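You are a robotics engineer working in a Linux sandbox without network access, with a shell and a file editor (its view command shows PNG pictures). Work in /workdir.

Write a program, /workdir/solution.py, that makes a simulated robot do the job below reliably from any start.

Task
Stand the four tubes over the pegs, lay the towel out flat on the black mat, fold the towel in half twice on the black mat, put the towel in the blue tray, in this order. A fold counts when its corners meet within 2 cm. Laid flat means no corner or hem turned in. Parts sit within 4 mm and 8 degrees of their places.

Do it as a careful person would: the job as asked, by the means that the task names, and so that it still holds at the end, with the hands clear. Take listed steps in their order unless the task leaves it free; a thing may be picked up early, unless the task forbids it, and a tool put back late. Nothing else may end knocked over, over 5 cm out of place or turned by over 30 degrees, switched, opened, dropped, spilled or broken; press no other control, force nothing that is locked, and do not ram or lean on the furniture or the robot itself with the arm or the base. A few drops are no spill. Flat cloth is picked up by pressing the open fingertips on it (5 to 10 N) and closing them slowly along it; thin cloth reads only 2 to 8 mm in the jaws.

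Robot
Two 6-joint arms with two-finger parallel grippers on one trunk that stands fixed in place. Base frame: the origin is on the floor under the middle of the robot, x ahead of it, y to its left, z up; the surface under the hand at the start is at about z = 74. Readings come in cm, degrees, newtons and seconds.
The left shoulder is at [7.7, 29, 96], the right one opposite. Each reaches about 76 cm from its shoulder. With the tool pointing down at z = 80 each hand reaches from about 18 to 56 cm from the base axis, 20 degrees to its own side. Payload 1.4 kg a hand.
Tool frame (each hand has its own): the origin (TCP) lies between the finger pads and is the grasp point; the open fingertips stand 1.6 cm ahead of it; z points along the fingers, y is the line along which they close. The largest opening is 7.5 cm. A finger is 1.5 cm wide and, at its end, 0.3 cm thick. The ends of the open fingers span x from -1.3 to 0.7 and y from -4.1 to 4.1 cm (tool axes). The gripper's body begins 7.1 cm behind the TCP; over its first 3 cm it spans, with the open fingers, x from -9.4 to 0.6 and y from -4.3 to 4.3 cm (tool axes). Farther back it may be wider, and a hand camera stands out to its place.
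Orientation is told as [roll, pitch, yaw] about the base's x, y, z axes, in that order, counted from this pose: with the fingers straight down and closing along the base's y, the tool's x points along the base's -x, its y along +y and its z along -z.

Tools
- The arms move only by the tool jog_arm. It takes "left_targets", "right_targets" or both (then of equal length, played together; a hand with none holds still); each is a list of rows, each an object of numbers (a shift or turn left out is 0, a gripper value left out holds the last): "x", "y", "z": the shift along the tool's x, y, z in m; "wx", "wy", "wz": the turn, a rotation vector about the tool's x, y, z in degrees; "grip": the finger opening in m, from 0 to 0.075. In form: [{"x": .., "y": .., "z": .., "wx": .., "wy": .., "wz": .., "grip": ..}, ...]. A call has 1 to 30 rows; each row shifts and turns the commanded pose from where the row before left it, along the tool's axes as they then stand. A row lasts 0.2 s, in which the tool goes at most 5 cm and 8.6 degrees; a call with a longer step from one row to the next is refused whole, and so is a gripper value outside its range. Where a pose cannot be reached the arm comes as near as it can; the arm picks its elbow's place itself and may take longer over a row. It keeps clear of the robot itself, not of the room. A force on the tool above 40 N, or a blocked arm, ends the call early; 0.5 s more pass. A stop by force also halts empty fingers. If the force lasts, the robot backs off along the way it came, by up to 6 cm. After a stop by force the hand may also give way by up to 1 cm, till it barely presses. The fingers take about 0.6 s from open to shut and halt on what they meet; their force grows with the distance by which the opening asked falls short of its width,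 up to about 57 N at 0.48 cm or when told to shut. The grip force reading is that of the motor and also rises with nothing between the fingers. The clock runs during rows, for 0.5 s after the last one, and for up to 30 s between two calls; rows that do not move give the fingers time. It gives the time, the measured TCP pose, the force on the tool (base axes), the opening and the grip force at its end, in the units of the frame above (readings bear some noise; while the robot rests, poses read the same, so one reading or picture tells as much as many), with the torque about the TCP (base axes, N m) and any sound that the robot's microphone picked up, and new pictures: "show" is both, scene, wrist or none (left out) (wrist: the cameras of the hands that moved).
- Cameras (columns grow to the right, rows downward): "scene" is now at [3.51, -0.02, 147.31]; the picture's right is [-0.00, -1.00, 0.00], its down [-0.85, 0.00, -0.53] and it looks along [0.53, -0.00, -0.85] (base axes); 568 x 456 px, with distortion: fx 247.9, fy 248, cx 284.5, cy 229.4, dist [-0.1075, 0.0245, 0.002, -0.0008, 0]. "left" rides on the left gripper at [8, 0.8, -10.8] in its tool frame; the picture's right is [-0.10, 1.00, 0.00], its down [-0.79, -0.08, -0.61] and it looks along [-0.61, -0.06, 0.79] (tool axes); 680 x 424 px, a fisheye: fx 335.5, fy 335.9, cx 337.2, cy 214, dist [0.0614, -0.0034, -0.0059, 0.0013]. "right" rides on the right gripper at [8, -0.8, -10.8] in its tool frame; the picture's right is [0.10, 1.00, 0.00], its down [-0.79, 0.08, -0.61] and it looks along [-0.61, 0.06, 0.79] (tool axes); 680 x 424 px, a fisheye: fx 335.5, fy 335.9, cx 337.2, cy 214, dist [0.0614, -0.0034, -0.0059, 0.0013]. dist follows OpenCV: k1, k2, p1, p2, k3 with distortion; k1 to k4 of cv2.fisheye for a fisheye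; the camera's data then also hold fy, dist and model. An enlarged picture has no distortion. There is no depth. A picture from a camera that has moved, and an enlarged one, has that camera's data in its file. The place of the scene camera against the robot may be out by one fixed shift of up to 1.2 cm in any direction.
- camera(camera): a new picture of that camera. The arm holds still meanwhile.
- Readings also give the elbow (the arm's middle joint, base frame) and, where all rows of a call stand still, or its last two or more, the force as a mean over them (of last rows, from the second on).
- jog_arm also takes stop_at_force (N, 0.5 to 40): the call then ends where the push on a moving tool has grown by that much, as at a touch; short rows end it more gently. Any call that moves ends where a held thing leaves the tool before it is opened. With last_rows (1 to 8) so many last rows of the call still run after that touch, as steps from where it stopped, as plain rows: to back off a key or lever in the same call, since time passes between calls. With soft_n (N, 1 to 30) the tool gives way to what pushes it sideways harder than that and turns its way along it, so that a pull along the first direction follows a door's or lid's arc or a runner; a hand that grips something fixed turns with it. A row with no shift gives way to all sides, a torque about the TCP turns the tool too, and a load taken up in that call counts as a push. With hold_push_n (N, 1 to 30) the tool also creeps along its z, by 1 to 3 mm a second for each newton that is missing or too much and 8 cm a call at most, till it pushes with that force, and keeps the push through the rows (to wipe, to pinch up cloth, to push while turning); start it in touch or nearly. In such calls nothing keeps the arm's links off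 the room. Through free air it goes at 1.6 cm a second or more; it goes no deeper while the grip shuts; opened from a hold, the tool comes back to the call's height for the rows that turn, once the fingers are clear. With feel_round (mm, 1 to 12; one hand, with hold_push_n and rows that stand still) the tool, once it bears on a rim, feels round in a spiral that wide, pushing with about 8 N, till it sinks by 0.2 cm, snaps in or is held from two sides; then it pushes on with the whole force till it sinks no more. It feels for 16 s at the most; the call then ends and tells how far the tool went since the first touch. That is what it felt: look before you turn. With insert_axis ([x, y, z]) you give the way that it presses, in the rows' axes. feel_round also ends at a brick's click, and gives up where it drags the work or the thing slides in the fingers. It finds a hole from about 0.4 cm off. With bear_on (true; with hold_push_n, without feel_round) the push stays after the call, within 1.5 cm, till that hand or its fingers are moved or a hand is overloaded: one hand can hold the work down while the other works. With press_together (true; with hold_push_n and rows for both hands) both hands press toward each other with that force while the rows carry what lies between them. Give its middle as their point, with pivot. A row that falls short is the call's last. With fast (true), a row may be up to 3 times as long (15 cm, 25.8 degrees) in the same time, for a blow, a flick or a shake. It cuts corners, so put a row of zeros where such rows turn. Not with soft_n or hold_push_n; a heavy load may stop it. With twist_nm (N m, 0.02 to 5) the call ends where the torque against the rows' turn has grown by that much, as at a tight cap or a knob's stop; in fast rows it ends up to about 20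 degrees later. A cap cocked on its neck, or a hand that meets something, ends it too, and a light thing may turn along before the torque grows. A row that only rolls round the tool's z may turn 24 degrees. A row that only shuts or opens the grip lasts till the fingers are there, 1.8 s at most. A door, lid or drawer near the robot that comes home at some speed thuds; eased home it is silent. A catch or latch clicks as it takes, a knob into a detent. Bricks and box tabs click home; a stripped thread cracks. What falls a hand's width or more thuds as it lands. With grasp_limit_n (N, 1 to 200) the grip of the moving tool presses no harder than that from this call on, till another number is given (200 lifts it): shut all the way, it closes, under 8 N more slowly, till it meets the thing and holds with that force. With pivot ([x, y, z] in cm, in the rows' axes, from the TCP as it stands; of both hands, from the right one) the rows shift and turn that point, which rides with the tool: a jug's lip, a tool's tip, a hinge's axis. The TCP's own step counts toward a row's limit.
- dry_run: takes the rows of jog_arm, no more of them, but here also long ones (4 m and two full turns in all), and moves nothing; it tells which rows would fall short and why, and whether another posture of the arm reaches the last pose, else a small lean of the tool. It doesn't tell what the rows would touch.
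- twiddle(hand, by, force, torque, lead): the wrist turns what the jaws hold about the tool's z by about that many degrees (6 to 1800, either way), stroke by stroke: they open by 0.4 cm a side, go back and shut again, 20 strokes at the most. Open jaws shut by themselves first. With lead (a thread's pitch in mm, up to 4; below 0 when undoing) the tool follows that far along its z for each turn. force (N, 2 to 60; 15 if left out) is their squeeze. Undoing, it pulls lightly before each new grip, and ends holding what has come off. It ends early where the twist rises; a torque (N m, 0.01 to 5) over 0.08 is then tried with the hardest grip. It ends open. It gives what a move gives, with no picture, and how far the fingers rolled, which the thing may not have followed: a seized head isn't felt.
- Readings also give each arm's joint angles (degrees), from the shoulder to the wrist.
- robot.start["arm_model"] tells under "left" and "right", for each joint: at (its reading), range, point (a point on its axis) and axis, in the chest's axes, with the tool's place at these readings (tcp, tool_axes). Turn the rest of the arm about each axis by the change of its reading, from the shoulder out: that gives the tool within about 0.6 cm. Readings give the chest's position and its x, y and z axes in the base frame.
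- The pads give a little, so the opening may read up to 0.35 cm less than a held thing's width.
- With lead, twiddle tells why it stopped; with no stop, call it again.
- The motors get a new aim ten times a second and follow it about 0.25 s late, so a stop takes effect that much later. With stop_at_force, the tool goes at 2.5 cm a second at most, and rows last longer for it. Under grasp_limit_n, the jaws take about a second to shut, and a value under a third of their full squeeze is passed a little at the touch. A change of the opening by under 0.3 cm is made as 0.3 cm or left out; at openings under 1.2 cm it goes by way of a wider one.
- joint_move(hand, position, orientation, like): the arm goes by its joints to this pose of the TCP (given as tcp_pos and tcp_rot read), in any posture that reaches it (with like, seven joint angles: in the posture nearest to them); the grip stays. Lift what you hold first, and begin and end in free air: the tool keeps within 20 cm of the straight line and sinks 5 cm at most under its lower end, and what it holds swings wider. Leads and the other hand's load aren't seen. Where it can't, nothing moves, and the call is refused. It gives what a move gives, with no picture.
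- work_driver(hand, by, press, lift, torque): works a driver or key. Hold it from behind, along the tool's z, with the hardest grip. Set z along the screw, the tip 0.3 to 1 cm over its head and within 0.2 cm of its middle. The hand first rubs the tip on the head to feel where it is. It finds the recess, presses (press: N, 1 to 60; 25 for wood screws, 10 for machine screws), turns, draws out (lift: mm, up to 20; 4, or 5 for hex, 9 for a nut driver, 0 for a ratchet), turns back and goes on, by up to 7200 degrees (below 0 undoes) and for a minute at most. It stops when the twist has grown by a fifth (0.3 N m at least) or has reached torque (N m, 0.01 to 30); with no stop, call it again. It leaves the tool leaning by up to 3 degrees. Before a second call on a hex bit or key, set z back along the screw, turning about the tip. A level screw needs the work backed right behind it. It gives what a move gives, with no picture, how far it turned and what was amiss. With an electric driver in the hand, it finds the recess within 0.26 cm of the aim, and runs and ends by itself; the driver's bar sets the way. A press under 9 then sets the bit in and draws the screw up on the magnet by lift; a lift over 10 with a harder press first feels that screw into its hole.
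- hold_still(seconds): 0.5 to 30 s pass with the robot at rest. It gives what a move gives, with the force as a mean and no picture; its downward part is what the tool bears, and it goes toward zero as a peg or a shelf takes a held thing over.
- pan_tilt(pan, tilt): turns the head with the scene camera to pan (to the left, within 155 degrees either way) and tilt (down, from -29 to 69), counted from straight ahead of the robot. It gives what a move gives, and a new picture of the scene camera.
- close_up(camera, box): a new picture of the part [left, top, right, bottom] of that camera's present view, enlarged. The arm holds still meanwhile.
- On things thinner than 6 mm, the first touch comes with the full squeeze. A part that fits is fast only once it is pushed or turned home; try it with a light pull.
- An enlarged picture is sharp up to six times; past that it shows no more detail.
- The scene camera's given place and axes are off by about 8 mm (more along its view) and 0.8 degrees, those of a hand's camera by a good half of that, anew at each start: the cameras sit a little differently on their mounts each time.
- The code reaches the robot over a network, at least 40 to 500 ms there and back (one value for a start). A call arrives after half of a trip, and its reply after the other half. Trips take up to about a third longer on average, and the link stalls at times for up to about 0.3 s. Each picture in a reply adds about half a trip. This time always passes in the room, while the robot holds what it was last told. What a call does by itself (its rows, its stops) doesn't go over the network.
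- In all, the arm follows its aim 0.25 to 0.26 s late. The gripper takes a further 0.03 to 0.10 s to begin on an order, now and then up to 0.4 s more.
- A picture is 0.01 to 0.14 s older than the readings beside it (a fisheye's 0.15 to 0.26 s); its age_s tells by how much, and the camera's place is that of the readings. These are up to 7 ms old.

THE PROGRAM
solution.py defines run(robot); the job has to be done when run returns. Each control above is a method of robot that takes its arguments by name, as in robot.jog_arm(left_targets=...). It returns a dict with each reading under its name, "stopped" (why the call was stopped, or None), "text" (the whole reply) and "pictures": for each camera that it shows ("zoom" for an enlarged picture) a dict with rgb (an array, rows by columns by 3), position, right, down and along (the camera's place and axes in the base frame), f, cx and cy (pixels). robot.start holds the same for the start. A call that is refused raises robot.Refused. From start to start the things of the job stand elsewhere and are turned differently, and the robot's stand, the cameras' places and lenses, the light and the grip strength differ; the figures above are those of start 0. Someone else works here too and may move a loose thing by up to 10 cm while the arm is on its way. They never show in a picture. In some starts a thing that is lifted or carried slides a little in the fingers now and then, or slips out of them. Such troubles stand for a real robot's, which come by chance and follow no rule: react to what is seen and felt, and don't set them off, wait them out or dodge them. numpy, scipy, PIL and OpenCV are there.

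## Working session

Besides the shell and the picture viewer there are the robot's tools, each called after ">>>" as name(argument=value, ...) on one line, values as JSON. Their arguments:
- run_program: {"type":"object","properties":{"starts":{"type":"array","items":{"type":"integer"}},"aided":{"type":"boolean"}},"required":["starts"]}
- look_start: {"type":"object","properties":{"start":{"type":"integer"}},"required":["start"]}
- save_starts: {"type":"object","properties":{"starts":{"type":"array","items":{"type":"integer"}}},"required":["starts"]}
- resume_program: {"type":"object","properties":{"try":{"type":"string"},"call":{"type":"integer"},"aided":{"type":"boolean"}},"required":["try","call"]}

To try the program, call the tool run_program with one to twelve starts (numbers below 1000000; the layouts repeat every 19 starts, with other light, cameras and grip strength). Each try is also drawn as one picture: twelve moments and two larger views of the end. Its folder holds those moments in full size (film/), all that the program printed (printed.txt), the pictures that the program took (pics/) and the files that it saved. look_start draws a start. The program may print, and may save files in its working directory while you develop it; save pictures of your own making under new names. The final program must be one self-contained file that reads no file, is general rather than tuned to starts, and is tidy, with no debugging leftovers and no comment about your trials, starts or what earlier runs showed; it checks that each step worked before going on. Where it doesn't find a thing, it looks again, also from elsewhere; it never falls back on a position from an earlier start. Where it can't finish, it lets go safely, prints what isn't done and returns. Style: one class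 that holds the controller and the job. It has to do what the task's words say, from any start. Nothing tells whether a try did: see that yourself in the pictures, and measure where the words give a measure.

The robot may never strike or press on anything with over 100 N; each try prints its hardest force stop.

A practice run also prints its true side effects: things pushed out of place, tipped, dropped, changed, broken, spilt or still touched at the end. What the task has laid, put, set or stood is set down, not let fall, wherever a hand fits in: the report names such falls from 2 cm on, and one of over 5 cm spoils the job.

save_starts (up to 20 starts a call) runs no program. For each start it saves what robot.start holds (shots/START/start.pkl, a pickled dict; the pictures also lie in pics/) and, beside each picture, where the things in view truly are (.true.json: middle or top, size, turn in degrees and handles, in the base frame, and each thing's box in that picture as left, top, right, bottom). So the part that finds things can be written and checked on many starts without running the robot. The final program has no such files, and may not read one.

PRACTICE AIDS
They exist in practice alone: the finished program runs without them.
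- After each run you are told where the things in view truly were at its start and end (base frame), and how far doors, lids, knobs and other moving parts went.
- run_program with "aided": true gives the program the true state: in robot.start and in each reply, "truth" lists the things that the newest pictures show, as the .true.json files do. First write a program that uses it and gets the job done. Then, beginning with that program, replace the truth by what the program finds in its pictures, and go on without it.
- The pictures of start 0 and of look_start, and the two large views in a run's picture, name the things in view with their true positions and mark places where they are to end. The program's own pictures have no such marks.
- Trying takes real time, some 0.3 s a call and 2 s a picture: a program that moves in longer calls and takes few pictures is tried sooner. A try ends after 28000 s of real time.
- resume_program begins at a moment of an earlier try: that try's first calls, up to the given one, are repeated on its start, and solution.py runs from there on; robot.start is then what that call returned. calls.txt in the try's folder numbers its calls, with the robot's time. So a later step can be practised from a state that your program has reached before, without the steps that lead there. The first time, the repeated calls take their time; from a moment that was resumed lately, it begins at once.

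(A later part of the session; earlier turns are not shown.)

>>> run_program(starts=[95,96,97,98,99,100,101,102,103,104], aided=true)

```text
start 95: the program ran to its end; ended at 206 s after 164 calls; force stops 0; side effects: none; picture: runs/062_start95/film.png
truly, at the start (base frame, cm): peg drainer middle [66.3, -32.8, 76.5], turned 90.0 degrees; rinsed tube middle [45.4, -31.3, 77.3], turned -108.0 degrees; rinsed tube middle [31.6, -30.6, 77.3], turned 51.0 degrees; rinsed tube middle [37.0, -29.9, 77.3], turned -127.0 degrees; rinsed tube middle [47.9, -38.4, 77.3], turned 74.0 degrees; towel middle [62.6, 33.7, 75.9], its own corners [[57.6, 38.6, 77.2], [58.4, 24.4, 74.5], [71.7, 26.0, 74.5], [68.9, 42.9, 74.8]], 31% lying open; black mat top [48.0, -1.5, 74.3], turned -90.0 degrees; tray top [38.8, 33.5, 74.4], turned -94.0 degrees; blue tray middle [38.8, 33.5, 75.1], turned -94.0 degrees; low tub middle [63.0, 33.6, 76.0], turned -82.0 degrees
truly, at the end (base frame, cm): peg drainer middle [66.3, -32.8, 76.5], turned 90.0 degrees; rinsed tube middle [63.4, -35.9, 78.7], turned -77.0 degrees; rinsed tube middle [63.4, -29.6, 78.7], turned 12.0 degrees; rinsed tube middle [69.2, -35.9, 78.7], turned -130.0 degrees; rinsed tube middle [69.5, -29.8, 78.7], turned 64.0 degrees; towel middle [62.6, 33.7, 75.9], its own corners [[57.6, 38.6, 77.2], [58.4, 24.4, 74.5], [71.7, 26.0, 74.5], [68.9, 42.9, 74.8]], 31% lying open; black mat top [48.0, -1.5, 74.3], turned -90.0 degrees; tray top [38.8, 33.5, 74.4], turned -94.0 degrees; blue tray middle [38.8, 33.5, 75.1], turned -94.0 degrees

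start 96: the program ran to its end; ended at 241 s after 176 calls; force stops 0; side effects: none; picture: runs/062_start96/film.png
truly, at the start (base frame, cm): peg drainer middle [68.2, -32.3, 76.5], turned -11.0 degrees; rinsed tube middle [46.2, -39.5, 77.3], turned 118.0 degrees; rinsed tube middle [52.4, -36.0, 77.3], turned 145.0 degrees; rinsed tube middle [30.0, -38.7, 77.3], turned -11.0 degrees; rinsed tube middle [38.3, -31.7, 77.3], turned 26.0 degrees; towel middle [61.9, 27.5, 75.9], its own corners [[57.2, 32.6, 77.2], [57.3, 18.4, 74.5], [70.6, 19.3, 74.5], [68.7, 36.3, 74.8]], 31% lying open; black mat top [43.0, -6.5, 74.3], turned -90.0 degrees; tray top [34.4, 28.4, 74.4], turned -92.0 degrees; blue tray middle [34.4, 28.4, 75.1], turned -92.0 degrees
truly, at the end (base frame, cm): peg drainer middle [68.2, -32.3, 76.5], turned -11.0 degrees; rinsed tube middle [70.5, -35.9, 78.7], turned 161.0 degrees; rinsed tube middle [65.9, -28.8, 78.7], turned 155.0 degrees; rinsed tube middle [64.8, -34.9, 78.7], turned 36.0 degrees; rinsed tube middle [71.7, -29.9, 78.7], turned 16.0 degrees; towel middle [61.9, 27.5, 75.9], its own corners [[57.2, 32.6, 77.2], [57.3, 18.4, 74.5], [70.6, 19.3, 74.5], [68.7, 36.3, 74.8]], 31% lying open; black mat top [43.0, -6.5, 74.3], turned -90.0 degrees; tray top [34.4, 28.4, 74.4], turned -92.0 degrees; blue tray middle [34.4, 28.4, 75.1], turned -92.0 degrees

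start 97: the program ran to its end; ended at 402 s after 307 calls; force stops 0; side effects: none; picture: runs/062_start97/film.png
truly, at the start (base frame, cm): peg drainer middle [73.7, -27.7, 76.5], turned 117.0 degrees; rinsed tube middle [43.6, -26.2, 77.3], turned -38.0 degrees; rinsed tube middle [42.5, -32.7, 77.3], turned 111.0 degrees; rinsed tube middle [42.1, -38.9, 77.3], turned 159.0 degrees; rinsed tube middle [30.5, -29.0, 77.3], turned 176.0 degrees; towel middle [66.2, 34.8, 75.9], its own corners [[62.0, 40.4, 77.2], [60.7, 26.2, 74.5], [74.0, 25.8, 74.5], [73.8, 42.9, 74.8]], 30% lying open; black mat top [48.0, -1.5, 74.3], turned -90.0 degrees; tray top [38.2, 33.1, 74.4], turned -96.0 degrees; blue tray middle [38.2, 33.1, 75.1], turned -96.0 degrees
truly, at the end (base frame, cm): peg drainer middle [73.0, -27.7, 76.5], turned 115.0 degrees; rinsed tube middle [71.4, -31.6, 78.7], turned -16.0 degrees; rinsed tube middle [74.6, -23.8, 78.7], turned 102.0 degrees; rinsed tube middle [77.0, -29.3, 78.7], turned 165.0 degrees; rinsed tube middle [68.8, -26.2, 78.7], turned 116.0 degrees; towel middle [66.2, 34.8, 75.9], its own corners [[62.0, 40.4, 77.2], [60.7, 26.2, 74.5], [74.0, 25.8, 74.5], [73.8, 42.9, 74.8]], 30% lying open; black mat top [48.0, -1.5, 74.3], turned -90.0 degrees; tray top [38.2, 33.1, 74.4], turned -96.0 degrees; blue tray middle [38.2, 33.1, 75.1], turned -96.0 degrees

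start 98: the program ran to its end; ended at 219 s after 171 calls; force stops 0; side effects: none; picture: runs/062_start98/film.png
truly, at the start (base frame, cm): peg drainer middle [62.3, -29.4, 76.5], turned 109.0 degrees; rinsed tube middle [26.5, -30.2, 77.3], turned -111.0 degrees; rinsed tube middle [50.4, -34.0, 77.3], turned -137.0 degrees; rinsed tube middle [28.7, -37.2, 77.3], turned -163.0 degrees; rinsed tube middle [37.0, -30.3, 77.3], turned -27.0 degrees; towel middle [59.8, 31.7, 75.9], its own corners [[55.1, 36.9, 77.2], [55.0, 22.7, 74.5], [68.4, 23.4, 74.5], [66.7, 40.4, 74.8]], 31% lying open; black mat top [43.0, -1.5, 74.3], turned -90.0 degrees; tray top [35.1, 34.4, 74.4], turned -94.0 degrees; blue tray middle [35.1, 34.4, 75.1], turned -94.0 degrees; low tub middle [60.2, 31.6, 76.0], turned -86.0 degrees
truly, at the end (base frame, cm): peg drainer middle [62.3, -29.4, 76.5], turned 109.0 degrees; rinsed tube middle [58.6, -27.5, 78.7], turned 110.0 degrees; rinsed tube middle [66.2, -31.3, 78.7], turned -157.0 degrees; rinsed tube middle [60.6, -33.1, 78.7], turned -103.0 degrees; rinsed tube middle [64.3, -25.5, 78.7], turned -37.0 degrees; towel middle [59.8, 31.7, 75.9], its own corners [[55.1, 36.9, 77.2], [55.0, 22.7, 74.5], [68.4, 23.4, 74.5], [66.7, 40.4, 74.8]], 31% lying open; black mat top [43.0, -1.5, 74.3], turned -90.0 degrees; tray top [35.1, 34.4, 74.4], turned -94.0 degrees; blue tray middle [35.1, 34.4, 75.1], turned -94.0 degrees

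start 99: the program ran to its end; ended at 207 s after 165 calls; force stops 0; side effects: none; picture: runs/062_start99/film.png
truly, at the start (base frame, cm): peg drainer middle [63.6, -32.5, 76.5], turned -160.0 degrees; rinsed tube middle [37.7, -28.7, 77.3], turned -114.0 degrees; rinsed tube middle [40.4, -36.9, 77.3], turned -152.0 degrees; rinsed tube middle [31.5, -26.7, 77.3], turned 82.0 degrees; rinsed tube middle [44.2, -30.6, 77.3], turned -131.0 degrees; towel middle [67.6, 33.4, 75.9], its own corners [[61.5, 36.8, 77.2], [66.0, 23.3, 74.5], [78.4, 28.3, 74.5], [71.3, 43.8, 74.8]], 31% lying open; black mat top [48.0, -1.5, 74.3], turned -90.0 degrees; tray top [38.7, 33.2, 74.4], turned -87.0 degrees; blue tray middle [38.7, 33.2, 75.1], turned -87.0 degrees
truly, at the end (base frame, cm): peg drainer middle [63.6, -32.5, 76.5], turned -160.0 degrees; rinsed tube middle [65.5, -28.6, 78.7], turned -144.0 degrees; rinsed tube middle [67.4, -34.4, 78.7], turned -121.0 degrees; rinsed tube middle [59.9, -30.7, 78.7], turned 53.0 degrees; rinsed tube middle [61.9, -36.4, 78.7], turned -140.0 degrees; towel middle [67.6, 33.4, 75.9], its own corners [[61.5, 36.8, 77.2], [66.0, 23.3, 74.5], [78.4, 28.3, 74.5], [71.3, 43.8, 74.8]], 31% lying open; black mat top [48.0, -1.5, 74.3], turned -90.0 degrees; tray top [38.7, 33.2, 74.4], turned -87.0 degrees; blue tray middle [38.7, 33.2, 75.1], turned -87.0 degrees

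start 100: the program ran to its end; ended at 322 s after 242 calls; force stops 0; side effects: none; picture: runs/062_start100/film.png
truly, at the start (base frame, cm): peg drainer middle [61.4, -31.0, 76.5], turned 39.0 degrees; rinsed tube middle [26.8, -35.4, 77.3], turned -153.0 degrees; rinsed tube middle [48.8, -40.6, 77.3], turned -3.0 degrees; rinsed tube middle [33.9, -38.5, 77.3], turned -41.0 degrees; rinsed tube middle [30.0, -28.8, 77.3], turned 94.0 degrees; towel middle [50.3, 35.4, 75.9], its own corners [[46.2, 41.1, 77.2], [44.5, 27.0, 74.5], [57.9, 26.2, 74.5], [58.1, 43.3, 74.8]], 31% lying open; black mat top [38.0, -1.5, 74.3], turned -90.0 degrees; tray top [30.3, 32.6, 74.4], turned -93.0 degrees; blue tray middle [30.3, 32.6, 75.1], turned -93.0 degrees; low tub middle [50.7, 35.3, 76.0], turned -92.0 degrees
truly, at the end (base frame, cm): peg drainer middle [61.1, -31.0, 76.5], turned 37.0 degrees; rinsed tube middle [60.7, -35.2, 78.7], turned -65.0 degrees; rinsed tube middle [65.3, -31.7, 78.7], turned 36.0 degrees; rinsed tube middle [61.7, -26.9, 78.7], turned -23.0 degrees; rinsed tube middle [29.0, -28.4, 75.4], turned 149.0 degrees; towel middle [50.3, 35.4, 75.9], its own corners [[46.2, 41.1, 77.2], [44.5, 27.0, 74.5], [57.9, 26.2, 74.5], [58.1, 43.3, 74.8]], 31% lying open; black mat top [38.0, -1.5, 74.3], turned -90.0 degrees; tray top [30.3, 32.6, 74.4], turned -93.0 degrees; blue tray middle [30.3, 32.6, 75.1], turned -93.0 degrees; low tub middle [50.7, 35.3, 76.0], turned -92.0 degrees
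CRASH Unfinished('not all of the tubes stand over pegs')

start 101: the program ran to its end; ended at 206 s after 158 calls; force stops 0; side effects: none; picture: runs/062_start101/film.png
truly, at the start (base frame, cm): peg drainer middle [62.3, -33.4, 76.5], turned 22.0 degrees; rinsed tube middle [40.8, -29.6, 77.3], turned 3.0 degrees; rinsed tube middle [49.6, -30.5, 77.3], turned 83.0 degrees; rinsed tube middle [30.8, -29.5, 77.3], turned -57.0 degrees; rinsed tube middle [38.0, -39.5, 77.3], turned 110.0 degrees; towel middle [61.9, 34.8, 75.9], its own corners [[56.7, 39.5, 77.2], [58.1, 25.3, 74.5], [71.3, 27.4, 74.5], [67.9, 44.1, 74.8]], 31% lying open; black mat top [48.0, -1.5, 74.3], turned -90.0 degrees; tray top [40.2, 32.9, 74.4], turned -90.0 degrees; blue tray middle [40.2, 32.9, 75.1], turned -90.0 degrees
truly, at the end (base frame, cm): peg drainer middle [62.3, -33.4, 76.5], turned 22.0 degrees; rinsed tube middle [60.8, -37.4, 78.7], turned 23.0 degrees; rinsed tube middle [64.2, -29.5, 78.7], turned 12.0 degrees; rinsed tube middle [58.6, -31.7, 78.7], turned -86.0 degrees; rinsed tube middle [66.4, -35.0, 78.7], turned 120.0 degrees; towel middle [61.9, 34.8, 75.9], its own corners [[56.7, 39.5, 77.2], [58.1, 25.3, 74.5], [71.3, 27.4, 74.5], [67.9, 44.1, 74.8]], 31% lying open; black mat top [48.0, -1.5, 74.3], turned -90.0 degrees; tray top [40.2, 32.9, 74.4], turned -90.0 degrees; blue tray middle [40.2, 32.9, 75.1], turned -90.0 degrees

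start 102: the program ran to its end; ended at 239 s after 170 calls; force stops 0; side effects: none; picture: runs/062_start102/film.png
truly, at the start (base frame, cm): peg drainer middle [55.0, -24.6, 76.5], turned -86.0 degrees; rinsed tube middle [61.5, -34.4, 77.3], turned -159.0 degrees; rinsed tube middle [44.9, -22.8, 77.3], turned 165.0 degrees; rinsed tube middle [37.8, -25.8, 77.3], turned -52.0 degrees; rinsed tube middle [35.7, -33.3, 77.3], turned -124.0 degrees; towel middle [55.4, 40.7, 75.9], its own corners [[50.9, 46.1, 77.2], [50.3, 31.8, 74.5], [63.6, 32.1, 74.5], [62.6, 49.1, 74.8]], 30% lying open; black mat top [43.0, 3.5, 74.3], turned -90.0 degrees; tray top [33.5, 39.2, 74.4], turned -93.0 degrees; blue tray middle [33.5, 39.2, 75.1], turned -93.0 degrees; low tub middle [55.8, 40.6, 76.0], turned -88.0 degrees
truly, at the end (base frame, cm): peg drainer middle [55.0, -24.6, 76.5], turned -86.0 degrees; rinsed tube middle [58.0, -21.5, 78.7], turned -138.0 degrees; rinsed tube middle [58.3, -27.3, 78.7], turned -135.0 degrees; rinsed tube middle [52.4, -27.8, 78.7], turned -63.0 degrees; rinsed tube middle [52.0, -21.7, 78.7], turned -103.0 degrees; towel middle [55.4, 40.7, 75.9], its own corners [[50.9, 46.1, 77.2], [50.3, 31.8, 74.5], [63.6, 32.1, 74.5], [62.6, 49.1, 74.8]], 30% lying open; black mat top [43.0, 3.5, 74.3], turned -90.0 degrees; tray top [33.5, 39.2, 74.4], turned -93.0 degrees; blue tray middle [33.5, 39.2, 75.1], turned -93.0 degrees; low tub middle [55.8, 40.6, 76.0], turned -88.0 degrees

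start 103: the program ran to its end; ended at 36 s after 30 calls; force stops 0; side effects: none; picture: runs/062_start103/film.png
truly, at the start (base frame, cm): peg drainer middle [56.8, -33.1, 76.5], turned -3.0 degrees; rinsed tube middle [21.6, -37.2, 77.3], turned 68.0 degrees; rinsed tube middle [35.2, -32.7, 77.3], turned -135.0 degrees; rinsed tube middle [22.6, -29.1, 77.3], turned -106.0 degrees; rinsed tube middle [28.1, -28.7, 77.3], turned -147.0 degrees; towel middle [57.5, 33.2, 75.9], its own corners [[52.4, 38.0, 77.2], [53.5, 23.8, 74.5], [66.7, 25.6, 74.5], [63.7, 42.4, 74.8]], 30% lying open; black mat top [38.0, -1.5, 74.3], turned -90.0 degrees; tray top [28.6, 34.4, 74.4], turned -86.0 degrees; blue tray middle [28.6, 34.4, 75.1], turned -86.0 degrees; low tub middle [58.0, 33.1, 76.0], turned -81.0 degrees
truly, at the end (base frame, cm): peg drainer middle [56.8, -33.1, 76.5], turned -3.0 degrees; rinsed tube middle [21.6, -37.2, 77.3], turned 68.0 degrees; rinsed tube middle [35.2, -32.7, 77.3], turned -135.0 degrees; rinsed tube middle [22.6, -29.1, 77.3], turned -106.0 degrees; rinsed tube middle [28.1, -28.7, 77.3], turned -147.0 degrees; towel middle [57.5, 33.2, 75.9], its own corners [[52.4, 38.0, 77.2], [53.5, 23.8, 74.5], [66.7, 25.6, 74.5], [63.7, 42.4, 74.8]], 30% lying open; black mat top [38.0, -1.5, 74.3], turned -90.0 degrees; tray top [28.6, 34.4, 74.4], turned -86.0 degrees; blue tray middle [28.6, 34.4, 75.1], turned -86.0 degrees; low tub middle [58.0, 33.1, 76.0], turned -81.0 degrees
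CRASH Blocked('a pose was out of reach')

start 104: the program ran to its end; ended at 214 s after 161 calls; force stops 0; side effects: none; picture: runs/062_start104/film.png
truly, at the start (base frame, cm): peg drainer middle [50.0, -26.0, 76.5], turned -90.0 degrees; rinsed tube middle [41.2, -34.0, 77.3], turned 91.0 degrees; rinsed tube middle [51.0, -35.9, 77.3], turned 35.0 degrees; rinsed tube middle [28.5, -21.5, 77.3], turned -97.0 degrees; rinsed tube middle [35.5, -31.8, 77.3], turned -23.0 degrees; towel middle [60.1, 36.0, 75.9], its own corners [[56.2, 41.8, 77.2], [54.0, 27.8, 74.5], [67.3, 26.5, 74.5], [68.1, 43.6, 74.8]], 30% lying open; black mat top [43.0, 3.5, 74.3], turned -90.0 degrees; tray top [34.5, 38.0, 74.4], turned -90.0 degrees; blue tray middle [34.5, 38.0, 75.1], turned -90.0 degrees; low tub middle [60.4, 35.8, 76.0], turned -94.0 degrees
truly, at the end (base frame, cm): peg drainer middle [50.0, -26.0, 76.5], turned -90.0 degrees; rinsed tube middle [53.2, -23.0, 78.7], turned 111.0 degrees; rinsed tube middle [53.1, -29.1, 78.7], turned 105.0 degrees; rinsed tube middle [47.1, -29.2, 78.7], turned -166.0 degrees; rinsed tube middle [47.2, -23.0, 78.7], turned -12.0 degrees; towel middle [60.1, 36.0, 75.9], its own corners [[56.2, 41.8, 77.2], [54.0, 27.8, 74.5], [67.3, 26.5, 74.5], [68.1, 43.6, 74.8]], 30% lying open; black mat top [43.0, 3.5, 74.3], turned -90.0 degrees; tray top [34.5, 38.0, 74.4], turned -90.0 degrees; blue tray middle [34.5, 38.0, 75.1], turned -90.0 degrees
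```

```bash
cd /workdir; for s in 100 97 103; do echo == $s; cut -c1-260 runs/062_start$s/log.txt; cat runs/062_start$s/printed.txt | head -20; done
```

```text
== 100
[56 t=75.5 rt=92] SAVED cal
[59 t=79.6 rt=97] BENCH 0 4 [[33.6, -38.7], [48.7, -40.9], [26.3, -35.6], [29.6, -28.9]]
[59 t=79.6 rt=98] PLAN [ 48.66 -40.93  74.  ] [ 65.66 -31.63  75.45] 3.8 lean 35 heads [-40, 0] rooms 4.2 2.0
[63 t=84.9 rt=104] TUBE (array([-0.04,  0.58,  0.41]), np.float64(0.71))
[74 t=98.5 rt=123] PEG [-0.35  0.04  0.29]
[74 t=98.5 rt=123] REVIEW [1.93 0.   3.11] [0.03 0.   0.06] [ 0.01  0.   -0.  ] foot [ 65.63 -31.69  81.35] err [-0.03 -0.06 -0.03]
[80 t=104.8 rt=136] REVIEW [1.96 0.   3.17] [0.18 0.07 0.05] [-0.  0.  0.] foot [ 65.26 -31.66  75.75] err [ 0.04 -0.12  0.55]
[84 t=112.3 rt=148] BENCH 1 3 [[33.6, -38.7], [26.3, -35.6], [29.7, -28.9]]
[84 t=112.3 rt=148] PLAN [ 33.57 -38.7   74.  ] [ 61.86 -26.92  75.45] 3.8 lean 30 heads [-40, -20] rooms 2.1 2.1
[88 t=117.2 rt=156] TUBE (array([0.14, 0.36, 0.41]), np.float64(0.87))
[99 t=131.2 rt=177] PEG [-0.31  0.05  0.19]
[99 t=131.2 rt=177] REVIEW [2.01 0.   3.25] [-0.05  0.02  0.09] [ 0. -0. -0.] foot [ 61.77 -26.8   81.22] err [-0.16  0.12 -0.19]
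[104 t=136.5 rt=188] REVIEW [1.96 0.02 3.33] [ 0.07  0.05 -0.11] [-0.01 -0.01  0.  ] foot [ 61.48 -26.89  75.77] err [ 0.01 -0.1   0.48]
[108 t=143.5 rt=200] BENCH 2 2 [[26.3, -35.6], [29.6, -28.9]]
[108 t=143.5 rt=200] PLAN [ 29.65 -28.86  74.  ] [ 60.95 -35.45  75.45] 3.8 lean 25 heads [60, 10] rooms 2.9 2.0
[112 t=148.4 rt=214] TUBE (array([ 0.06, -0.02,  0.43]), np.float64(0.94))
[126 t=165.3 rt=239] PEG [-0.32  0.15  0.19]
[126 t=165.3 rt=239] REVIEW [1.68 0.   3.45] [0.15 0.13 0.14] [ 0.    0.01 -0.  ] foot [ 60.8  -35.57  81.22] err [-0.05 -0.23 -0.03]
[134 t=173.1 rt=256] REVIEW [1.83 0.13 3.6 ] [-0.05 -0.11 -0.3 ] [-0.01  0.02  0.  ] foot [ 62.01 -35.23  77.51] err [1.23 0.14 1.98]
[140 t=178.4 rt=265] PEG [-0.3  -0.11  0.03]
[140 t=178.4 rt=266] REVIEW [1.78 0.02 3.29] [ 0.16 -0.11  0.16] [-0.  0.  0.] foot [ 60.59 -35.44  81.54] err [-0.   -0.03  0.12]
[148 t=186.8 rt=279] REVIEW [ 1.94 -0.08  3.45] [-0.03  0.1  -0.19] [-0. -0.  0.] foot [ 61.45 -35.33  77.49] err [ 1.03 -0.03  2.05]
[154 t=192.3 rt=294] PEG [-0.17  0.1  -0.03]
[154 t=192.3 rt=294] REVIEW [1.91 0.02 3.27] [ 0.04  0.   -0.03] [-0. -0.  0.] foot [ 60.23 -35.53  81.64] err [-0.05 -0.09 -0.03]
[162 t=200.3 rt=309] REVIEW [1.96 0.02 3.24] [ 0.06 -0.06 -0.11] [-0.    0.01  0.  ] foot [ 62.62 -35.11  78.47] err [2.17 0.28 3.19]
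[170 t=216.1 rt=336] BENCH 2 2 [[26.3, -35.6], [26.8, -29.4]]
[170 t=216.1 rt=336] PLAN [ 26.31 -35.58  74.  ] [ 60.46 -35.47  75.45] 3.8 lean 25 heads [-80, 10] rooms 2.3 2.1
[174 t=221.8 rt=343] TUBE (array([0.37, 0.34, 0.44]), np.float64(0.92))
[186 t=238.2 rt=365] PEG [-0.25  0.14  0.23]
[186 t=238.2 rt=365] REVIEW [1.45 0.   3.23] [0.04 0.1  0.05] [ 0.01  0.   -0.  ] foot [ 60.39 -35.29  81.45] err [-0.03  0.09  0.07]
[192 t=244.5 rt=374] REVIEW [1.49 0.1  3.28] [ 0.   -0.06 -0.01] [ 0.  0. -0.] foot [ 60.18 -35.42  75.83] err [-0.02 -0.02  0.54]
[196 t=251.9 rt=381] BENCH 3 1 [[26.9, -29.3], [29.0, -26.0]]
[196 t=251.9 rt=381] PLAN [ 28.95 -26.03  74.  ] [ 56.88 -30.59  75.45] 4.5 lean 25 heads [60, 0] rooms 2.4 1.7
[200 t=257.5 rt=387] TUBE None
[202 t=261.2 rt=390] BENCH 3 1 [[26.8, -29.4]]
[202 t=261.2 rt=390] PLAN [ 26.8 -29.4  74. ] [ 56.88 -30.59  75.45] 4.5 lean 25 heads [70, 0] rooms 2.1 1.7
[206 t=266.6 rt=395] TUBE None
[208 t=270.4 rt=399] BENCH 3 1 [[26.9, -29.3]]
[208 t=270.4 rt=399] PLAN [ 26.88 -29.34  74.  ] [ 56.88 -30.59  75.45] 4.5 lean 25 heads [70, 0] rooms 2.2 1.7
[212 t=275.6 rt=404] TUBE None
[214 t=279.5 rt=407] BENCH 3 1 [[26.8, -29.4], [29.0, -26.1]]
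[214 t=279.5 rt=407] PLAN [ 28.98 -26.06  74.  ] [ 56.88 -30.59  75.45] 4.5 lean 25 heads [60, 0] rooms 2.4 1.7
[218 t=285.1 rt=412] TUBE None
[220 t=288.7 rt=415] BENCH 3 1 [[26.8, -29.4], [28.9, -26.0]]
[220 t=288.7 rt=415] PLAN [ 28.95 -26.03  74.  ] [ 56.88 -30.59  75.45] 4.5 lean 25 heads [60, 0] rooms 2.4 1.7
[224 t=294.3 rt=420] TUBE None
[226 t=298.0 rt=423] BENCH 3 1 [[26.9, -29.3]]
[226 t=298.0 rt=423] PLAN [ 26.87 -29.34  74.  ] [ 56.87 -30.59  75.45] 4.5 lean 25 heads [70, 0] rooms 2.2 1.7
[230 t=303.2 rt=429] TUBE None
[232 t=307.1 rt=432] BENCH 3 1 [[26.9, -29.3]]
[232 t=307.1 rt=432] PLAN [ 26.87 -29.35  74.  ] [ 56.88 -30.59  75.45] 4.5 lean 25 heads [70, 0] rooms 2.2 1.7
[236 t=312.3 rt=437] TUBE None
[238 t=316.2 rt=440] BENCH 3 1 [[26.8, -29.4]]
[238 t=316.2 rt=440] PLAN [ 26.82 -29.38  74.  ] [ 56.88 -30.59  75.45] 4.5 lean 25 heads [70, 0] rooms 2.2 1.7
[242 t=321.4 rt=445] TUBE None
[242 t=321.4 rt=445] CRASH Traceback (most recent call last):
  File "solution.py", line 1186, in run
    try: main(j)
         ~~~~^^^
  File "solution.py", line 1191, in main
    j.stand_tubes(); j.log('TUBES DONE'); j.save('tubes')
    ~~~~~~~~~~~~~^^
  File "solution.py", line 866, in stand_tubes
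    raise Unfinished("not all of the tubes stand over pegs")
<run_path>.Unfinished: not all of the tubes stand over pegs

CRASH Unfinished('not all of the tubes stand over pegs')
== 97
[56 t=74.2 rt=89] SAVED cal
[59 t=78.0 rt=94] BENCH 0 4 [[42.4, -32.7], [43.6, -26.2], [42.0, -38.9], [30.5, -28.9]]
[59 t=78.0 rt=95] PLAN [ 42.01 -38.91  74.  ] [ 77.95 -29.06  75.45] 5.2 lean 65 heads [-10, 0] rooms -0.1 1.4
[63 t=83.3 rt=107] TUBE (array([-0.05,  0.23, -0.05]), np.float64(0.54))
[76 t=99.9 rt=135] PEG [ 0.17 -0.19  0.19]
[76 t=99.9 rt=135] REVIEW [4.71 0.   2.14] [ 2.59 -0.24  0.85] [ 0.01  0.   -0.02] foot [ 78.08 -29.22  79.34] err [0.3  0.08 0.6 ]
[84 t=107.6 rt=150] REVIEW [ 7.3  -0.24  2.99] [0. 0. 0.] [0. 0. 0.] foot [ 74.37 -29.08  68.62] err [-1.5   0.19 -4.99]
[91 t=113.7 rt=170] PEG None
[99 t=127.4 rt=191] BENCH 0 4 [[42.4, -32.7], [43.6, -26.2], [42.9, -38.6], [30.5, -28.9]]
[99 t=127.4 rt=191] PLAN [ 42.92 -38.59  74.  ] [ 77.19 -29.18  75.45] 5.2 lean 65 heads [-10, 0] rooms -0.1 1.4
[103 t=132.3 rt=197] TUBE (array([-0.02,  0.3 , -0.07]), np.float64(0.54))
[114 t=146.3 rt=221] PEG None
[122 t=159.8 rt=239] BENCH 0 4 [[42.4, -32.7], [43.6, -26.2], [43.6, -38.7], [30.5, -28.9]]
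[122 t=159.8 rt=240] PLAN [ 43.56 -38.71  74.  ] [ 77.19 -29.18  75.45] 5.2 lean 65 heads [-10, 0] rooms -0.1 1.4
[126 t=165.0 rt=247] TUBE (array([-0.05,  0.34, -0.02]), np.float64(0.54))
[142 t=183.2 rt=274] PEG None
[150 t=196.8 rt=297] BENCH 0 4 [[42.4, -32.7], [43.6, -26.2], [44.4, -38.8], [30.5, -28.9]]
[150 t=196.8 rt=298] PLAN [ 44.36 -38.82  74.  ] [ 77.18 -29.17  75.45] 5.2 lean 65 heads [-10, 0] rooms -0.1 1.4
[154 t=201.9 rt=304] TUBE (array([-0.04,  0.32, -0.06]), np.float64(0.55))
[167 t=217.2 rt=323] PEG None
[175 t=230.6 rt=339] BENCH 0 4 [[42.4, -32.7], [43.6, -26.2], [44.9, -38.9], [30.5, -28.9]]
[175 t=230.6 rt=339] PLAN [ 44.87 -38.89  74.  ] [ 77.18 -29.17  75.45] 5.2 lean 65 heads [-10, 0] rooms -0.1 1.4
[179 t=235.7 rt=344] TUBE (array([-0.05,  0.33,  0.02]), np.float64(0.51))
[194 t=253.4 rt=366] PEG None
[202 t=266.8 rt=380] BENCH 0 4 [[42.4, -32.7], [43.6, -26.2], [46.0, -39.0], [30.5, -28.9]]
[202 t=266.8 rt=380] PLAN [ 45.98 -39.04  74.  ] [ 77.18 -29.18  75.45] 5.2 lean 65 heads [-10, 0] rooms -0.1 1.4
[206 t=272.0 rt=385] TUBE (array([-0.07,  0.35, -0.03]), np.float64(0.53))
[224 t=291.7 rt=405] PEG [0.02 0.03 0.15]
[224 t=291.7 rt=405] REVIEW [5.01 0.   2.04] [-0.31 -0.05 -0.2 ] [ 0.   -0.01 -0.01] foot [ 76.71 -29.34  80.97] err [-0.34 -0.1  -0.85]
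[229 t=297.0 rt=413] REVIEW [ 4.7  -0.05  1.84] [0.09 0.05 0.03] [ 0.    0.01 -0.01] foot [ 77.31 -28.85  75.7 ] err [0.1  0.25 0.59]
[233 t=304.4 rt=418] BENCH 1 3 [[42.4, -32.7], [43.6, -26.2], [30.5, -28.9]]
[233 t=304.4 rt=418] PLAN [ 42.44 -32.68  74.  ] [ 74.66 -23.7   75.45] 5.2 lean 60 heads [10, 0] rooms 1.0 1.6
[237 t=308.9 rt=422] TUBE (array([-0.28,  0.18, -0.08]), np.float64(0.5))
[248 t=323.2 rt=435] PEG [-0.15  0.4   0.02]
[248 t=323.2 rt=435] REVIEW [4.4  0.   2.58] [-0.34 -0.05 -0.09] [-0.    0.01  0.  ] foot [ 74.47 -23.69  81.81] err [-0.24  0.09  0.02]
[256 t=330.9 rt=445] REVIEW [ 4.07 -0.05  2.5 ] [ 0.07  0.04 -0.03] [ 0. -0. -0.] foot [ 74.51 -23.36  75.41] err [ 0.07 -0.07  0.38]
[260 t=337.9 rt=451] BENCH 2 2 [[43.6, -26.2], [30.5, -28.9]]
[260 t=337.9 rt=451] PLAN [ 43.58 -26.18  74.  ] [ 71.66 -31.67  75.45] 4.5 lean 50 heads [-20, 0] rooms 2.6 2.1
[264 t=342.3 rt=455] TUBE (array([-0.17,  0.29,  0.23]), np.float64(0.71))
[272 t=353.7 rt=468] PEG [ 0.06  0.16 -0.1 ]
[272 t=353.7 rt=469] REVIEW [3.34 0.   2.93] [0.09 0.05 0.05] [-0.  0.  0.] foot [ 71.58 -31.77  81.57] err [-0.04 -0.16  0.22]
[277 t=359.1 rt=477] REVIEW [3.43 0.05 2.97] [-0.02 -0.07 -0.31] [-0.    0.01  0.01] foot [ 72.46 -31.35  76.74] err [0.81 0.23 1.57]
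[281 t=365.8 rt=482] BENCH 3 1 [[30.5, -28.9]]
[281 t=365.8 rt=482] PLAN [ 30.48 -28.92  74.  ] [ 69.2  -26.22  75.45] 3.8 lean 45 heads [60, 0] rooms 2.6 1.5
[285 t=371.2 rt=487] TUBE (array([0.18, 0.02, 0.08]), np.float64(0.57))
[294 t=385.5 rt=501] PEG [-0.02  0.41 -0.02]
[294 t=385.5 rt=501] REVIEW [2.54 0.   2.66] [ 0.12 -0.13 -0.28] [-0.  0.  0.] foot [ 68.85 -26.13  81.6 ] err [-0.05  0.19  0.03]
[302 t=393.3 rt=512] REVIEW [ 2.66 -0.13  2.37] [ 0.14  0.1  -0.14] [-0.01 -0.01  0.01] foot [ 69.14 -25.76  75.75] err [ 0.14 -0.03  0.72]
[306 t=400.2 rt=516] BENCH 4 0 []
[307 t=401.5 rt=517] TUBES DONE
[307 t=401.5 rt=517] SAVED tubes
== 103
[28 t=34.8 rt=43] ODD jog_arm {'left hand out of reach, approached as far as the arm can': "row 14 (row 14: the arm would meet the robot's body; short by 0.8 cm and 4.0 degrees)"}
[29 t=35.5 rt=44] ODD joint_move {'stopped': "stopped (left hand): the arm was blocked (hand on the robot's body); the commanded pose is now the measured one", 'stopped (left hand)': "the arm was blocked (hand on the robot's body); the commanded pose is now th
[30 t=36.3 rt=45] CRASH Traceback (most recent call last):
  File "solution.py", line 1186, in run
    try: main(j)
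         ~~~~^^^
  File "solution.py", line 1190, in main
    j.calibrate(); j.save('cal')
    ~~~~~~~~~~~^^
  File "solution.py", line 612, in calibrate
    self.sweep({hand: pose}, grip=7.5)
    ~~~~~~~~~~^^^^^^^^^^^^^^^^^^^^^^^^
  File "solution.py", line 371, in sweep
    self.follow(paths, None if grip is None else dict.fromkeys(paths, grip))
    ~~~~~~~~~~~^^^^^^^^^^^^^^^^^^^^^^^^^^^^^^^^^^^^^^^^^^^^^^^^^^^^^^^^^^^^^
  File "solution.py", line 336, in follow
    self.send(aims, grips, fast)
    ~~~~~~~~~^^^^^^^^^^^^^^^^^^^
  File "solution.py", line 314, in send
    raise Blocked(reply["stopped"] or "a pose was out of reach")
<run_path>.Blocked: a pose was out of reach

CRASH Blocked('a pose was out of reach')
```

```bash
cd /workdir; cat dev/mont.py; ls runs/062_start100/v | tr '\n' ' '; python3 dev/mont.py pics/m.png 4 450 runs/062_start100/v/012[56]*.png runs/062_start100/v/013[34]*.png runs/062_start100/v/014[78]*.png runs/062_start100/v/016[12]*.png runs/062_start100/v/0170*.png runs/062_start100/v/0108*.png
```

```text
import sys,cv2,numpy as np,os
# usage: mont.py out cols width files...
def mont(out,cols,w,files,label=True):
    ims=[]
    for f in files:
        im=cv2.imread(f) if isinstance(f,str) else f
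        im=cv2.resize(im,(w,int(im.shape[0]*w/im.shape[1])),interpolation=cv2.INTER_AREA if w<im.shape[1] else cv2.INTER_CUBIC)
        if label and isinstance(f,str):
            parts=f.split('/'); t=(parts[1].replace('_start',':')+' ' if parts[0]=='runs' else '')+parts[-1][:-4]
            cv2.putText(im,t,(3,13),0,0.42,(0,0,0),3);cv2.putText(im,t,(3,13),0,0.42,(0,255,255),1)
        ims.append(im)
    rows=[]
    for i in range(0,len(ims),cols):
        r=ims[i:i+cols];h=max(x.shape[0] for x in r)
        row=np.zeros((h,w*cols,3),np.uint8)
        for j,x in enumerate(r): row[:x.shape[0],j*w:(j+1)*w]=x
        rows.append(row)
    cv2.imwrite(out,np.vstack(rows))
if __name__=='__main__':
    mont(sys.argv[1],int(sys.argv[2]),int(sys.argv[3]),sys.argv[4:])
0005_scene.pkl 0005_scene.png 0006_scene_z.pkl 0006_scene_z.png 0009_left.pkl 0009_left.png 0012_left.pkl 0012_left.png 0015_left.pkl 0015_left.png 0018_left.pkl 0018_left.png 0021_left.pkl 0021_left.png 0024_left.pkl 0024_left.png 0027_left.pkl 0027_left.png 0030_left.pkl 0030_left.png 0034_right.pkl 0034_right.png 0037_right.pkl 0037_right.png 0040_right.pkl 0040_right.png 0043_right.pkl 0043_right.png 0046_right.pkl 0046_right.png 0049_right.pkl 0049_right.png 0052_right.pkl 0052_right.png 0055_right.pkl 0055_right.png 0059_scene_z.pkl 0059_scene_z.png 0062_right.pkl 0062_right.png 0063_right_z.pkl 0063_right_z.png 0073_right.pkl 0073_right.png 0074_right_z.pkl 0074_right_z.png 0079_right.pkl 0079_right.png 0080_right_z.pkl 0080_right_z.png 0084_scene_z.pkl 0084_scene_z.png 0087_right.pkl 0087_right.png 0088_right_z.pkl 0088_right_z.png 0098_right.pkl 0098_right.png 0099_right_z.pkl 0099_right_z.png 0103_right.pkl 0103_right.png 0104_right_z.pkl 0104_right_z.png 0108_scene_z.pkl 0108_scene_z.png 0111_right.pkl 0111_right.png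 0112_right_z.pkl 0112_right_z.png 0125_right.pkl 0125_right.png 0126_right_z.pkl 0126_right_z.png 0133_right.pkl 0133_right.png 0134_right_z.pkl 0134_right_z.png 0139_right.pkl 0139_right.png 0140_right_z.pkl 0140_right_z.png 0147_right.pkl 0147_right.png 0148_right_z.pkl 0148_right_z.png 0153_right.pkl 0153_right.png 0154_right_z.pkl 0154_right_z.png 0161_right.pkl 0161_right.png 0162_right_z.pkl 0162_right_z.png 0170_scene_z.pkl 0170_scene_z.png 0173_right.pkl 0173_right.png 0174_right_z.pkl 0174_right_z.png 0185_right.pkl 0185_right.png 0186_right_z.pkl 0186_right_z.png 0191_right.pkl 0191_right.png 0192_right_z.pkl 0192_right_z.png 0196_scene_z.pkl 0196_scene_z.png 0199_right.pkl 0199_right.png 0200_right_z.pkl 0200_right_z.png 0202_scene_z.pkl 0202_scene_z.png 0205_right.pkl 0205_right.png 0206_right_z.pkl 0206_right_z.png 0208_scene_z.pkl 0208_scene_z.png 0211_right.pkl 0211_right.png 0212_right_z.pkl 0212_right_z.png 0214_scene_z.pkl 0214_scene_z.png 0217_right.pkl 0217_right.png 0218_right_z.pkl 0218_right_z.png 0220_scene_z.pkl 0220_scene_z.png 0223_right.pkl 0223_right.png 0224_right_z.pkl 0224_right_z.png 0226_scene_z.pkl 0226_scene_z.png 0229_right.pkl 0229_right.png 0230_right_z.pkl 0230_right_z.png 0232_scene_z.pkl 0232_scene_z.png 0235_right.pkl 0235_right.png 0236_right_z.pkl 0236_right_z.png 0238_scene_z.pkl 0238_scene_z.png 0241_right.pkl 0241_right.png 0242_right_z.pkl 0242_right_z.png 
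```

View /workdir/pics/m.png

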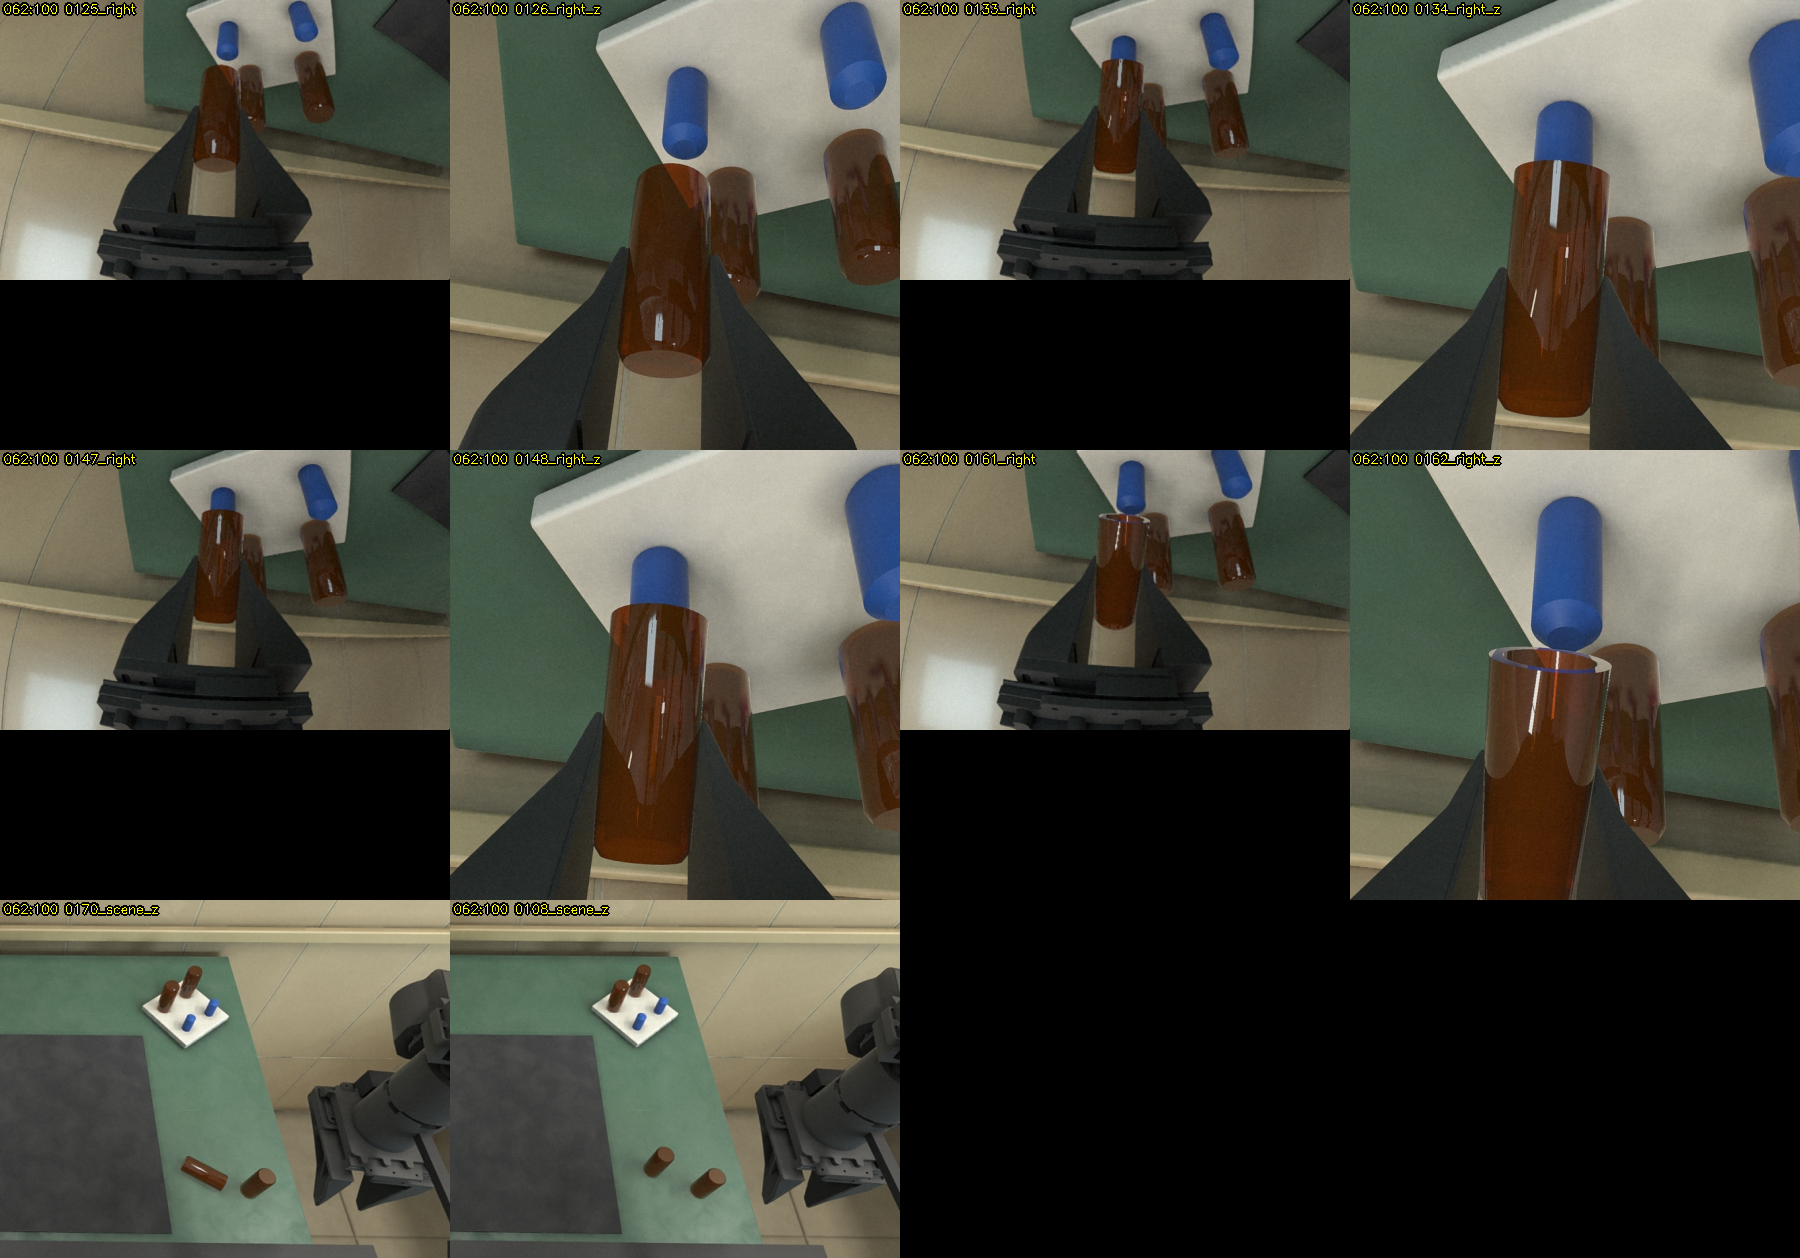

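```bash
cd /workdir; cat dev/e25.py | head -40; cd runs/062_start100/v; cd /workdir; python3 dev/mont.py pics/m.png 6 300 runs/062_start100/v/{0074,0080,0099,0104,0112,0126,0134,0140,0148,0154,0162,0186}_right_z.png runs/062_start97/v/{0063,0076,0084,0091,0114,0142,0167,0224,0229,0248,0272,0277}_right_z.png
```

```text
def grip_plan(j,h,tube,peg):
    leans,heads=np.arange(-30,66,5),np.arange(-120,121,10)
    L,H=j.every(leans,heads); F=j.axes(H,L); res=[]
    for p,zs in ((tube,(79.3,83,87)),(peg,(80.3,86))):
        room=np.min([j.room(h,(np.r_[p[:2],z]+0*F[...,0],F)) for z in zs],0)
        cost=(0.1*abs(H-j.bearing(h,p))+0.15*abs(L-25)+20*np.maximum(2.5-room,0)).reshape(len(leans),-1)
        res.append((cost.min(1),cost.argmin(1),room.reshape(len(leans),-1)))
    i=np.argmin(res[0][0]+res[1][0])
    return res[0][0][i]+res[1][0][i],leans[i],[heads[r[1][i]] for r in res],[r[2][i,r[1][i]] for r in res]
def box(j): return np.array([[x,y,z] for x in (18,80) for y in (j.mat[1]-18,j.mat[1]-42) for z in (74,82)])
def main(j):
    h='right'; j.calibrate(); j.true_scene(); j.save('cal')
    j.close_look(j.overview,box(j)*[1,-1,1]+[0,2*j.mat[1]+6,0])
    j.close_look(j.overview,box(j)); d=j.truth('peg drainer')[0]; dc=j.cal(d['centre'])
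    pegs=sorted([dc+4.25*j.level(d['yaw']+j.mat[2]+45+90*i) for i in range(4)],key=lambda p:-j.length(p[:2]-ARM_BASE[h][:2]))
    j.squeeze([h],15)
    for n,peg in enumerate(pegs):
        if n: j.close_look(j.overview,box(j))
        tubes=[j.cal(t['centre']) for t in j.truth('rinsed tube')]; j.log('TUBES',[(t['centre'],t['tilt']) for t in j.truth('rinsed tube')],j.truth('peg drainer')[0]['centre'])
        plans=[]
        for i,t in enumerate(tubes):
            if j.length((t-dc)[:2])<6: continue
            j.obstacles={k:(*u[:2],1.4,u[2]+3.3) for k,u in enumerate(tubes) if k!=i}; j.obstacles.update({f'p{k}':(*p[:2],0.9,79) for k,p in enumerate(pegs)})
            plans.append((grip_plan(j,h,t,peg),t,j.obstacles))
        (cost,lean,heads,rooms),t,j.obstacles=min(plans,key=lambda p:p[0][0]-0.05*p[1][0]); j.log('PLAN',t,peg,cost,lean,heads,rooms)
        A,B=j.axes(heads[0],lean),j.axes(heads[1],lean); at=lambda p,z,F:(np.r_[p[:2],z],F)
        j.sweep({h:at(t,87,A)},grip=5); j.settle(h); v=j.look(h); j.close_look(v,t+np.array([[x,y,z] for x in (-2.5,2.5) for y in (-2.5,2.5) for z in (-4,4)]))
        j.move(h,at(t,82.5,A),step=2); j.settle(h); j.move(h,at(t,79.3,A),step=1.2); j.settle(h); j.say(h,'down')
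        j.grip({h:0}); j.say(h,'shut'); v=j.look(h)
        j.move(h,at(t,87.5,A),step=2); j.say(h,'up')
        j.sweep({h:at(peg,87.5 if n else 86,B)}); j.move(h,at(peg,86,B),step=1); j.settle(h,within=0.1); j.say(h,'over'); v=j.look(h)
        j.close_look(v,np.r_[[p+[0,0,z] for p in pegs for z in (-2,3)],[np.r_[peg[:2],87]]]); j.save(f'over{n}')
        j.log('HELD',[(j.cal(u['centre'])-np.r_[peg[:2],83.95],u['tilt']) for u in j.truth('rinsed tube') if u['centre'][2]>81])
        j.move(h,at(peg,83.5,B),step=0.5); j.say(h,'in'); 
        if j.pose(h)[0][2]>84.0: j.log('RIM')
        else:
            j.move(h,at(peg,80.2,B),step=0.7); j.say(h,'low')
        j.grip({h:4.5}); j.move(h,at(peg,86,B),step=1.5); j.look(h); j.park(h)
    j.close_look(j.overview,box(j)); d=j.truth('peg drainer')[0]
    j.log('END',[(((np.array(t['centre'])-d['centre'])@j.about(2,d['yaw'])).round(2).tolist(),t['tilt']) for t in j.truth('rinsed tube')]); j.save('end')
```

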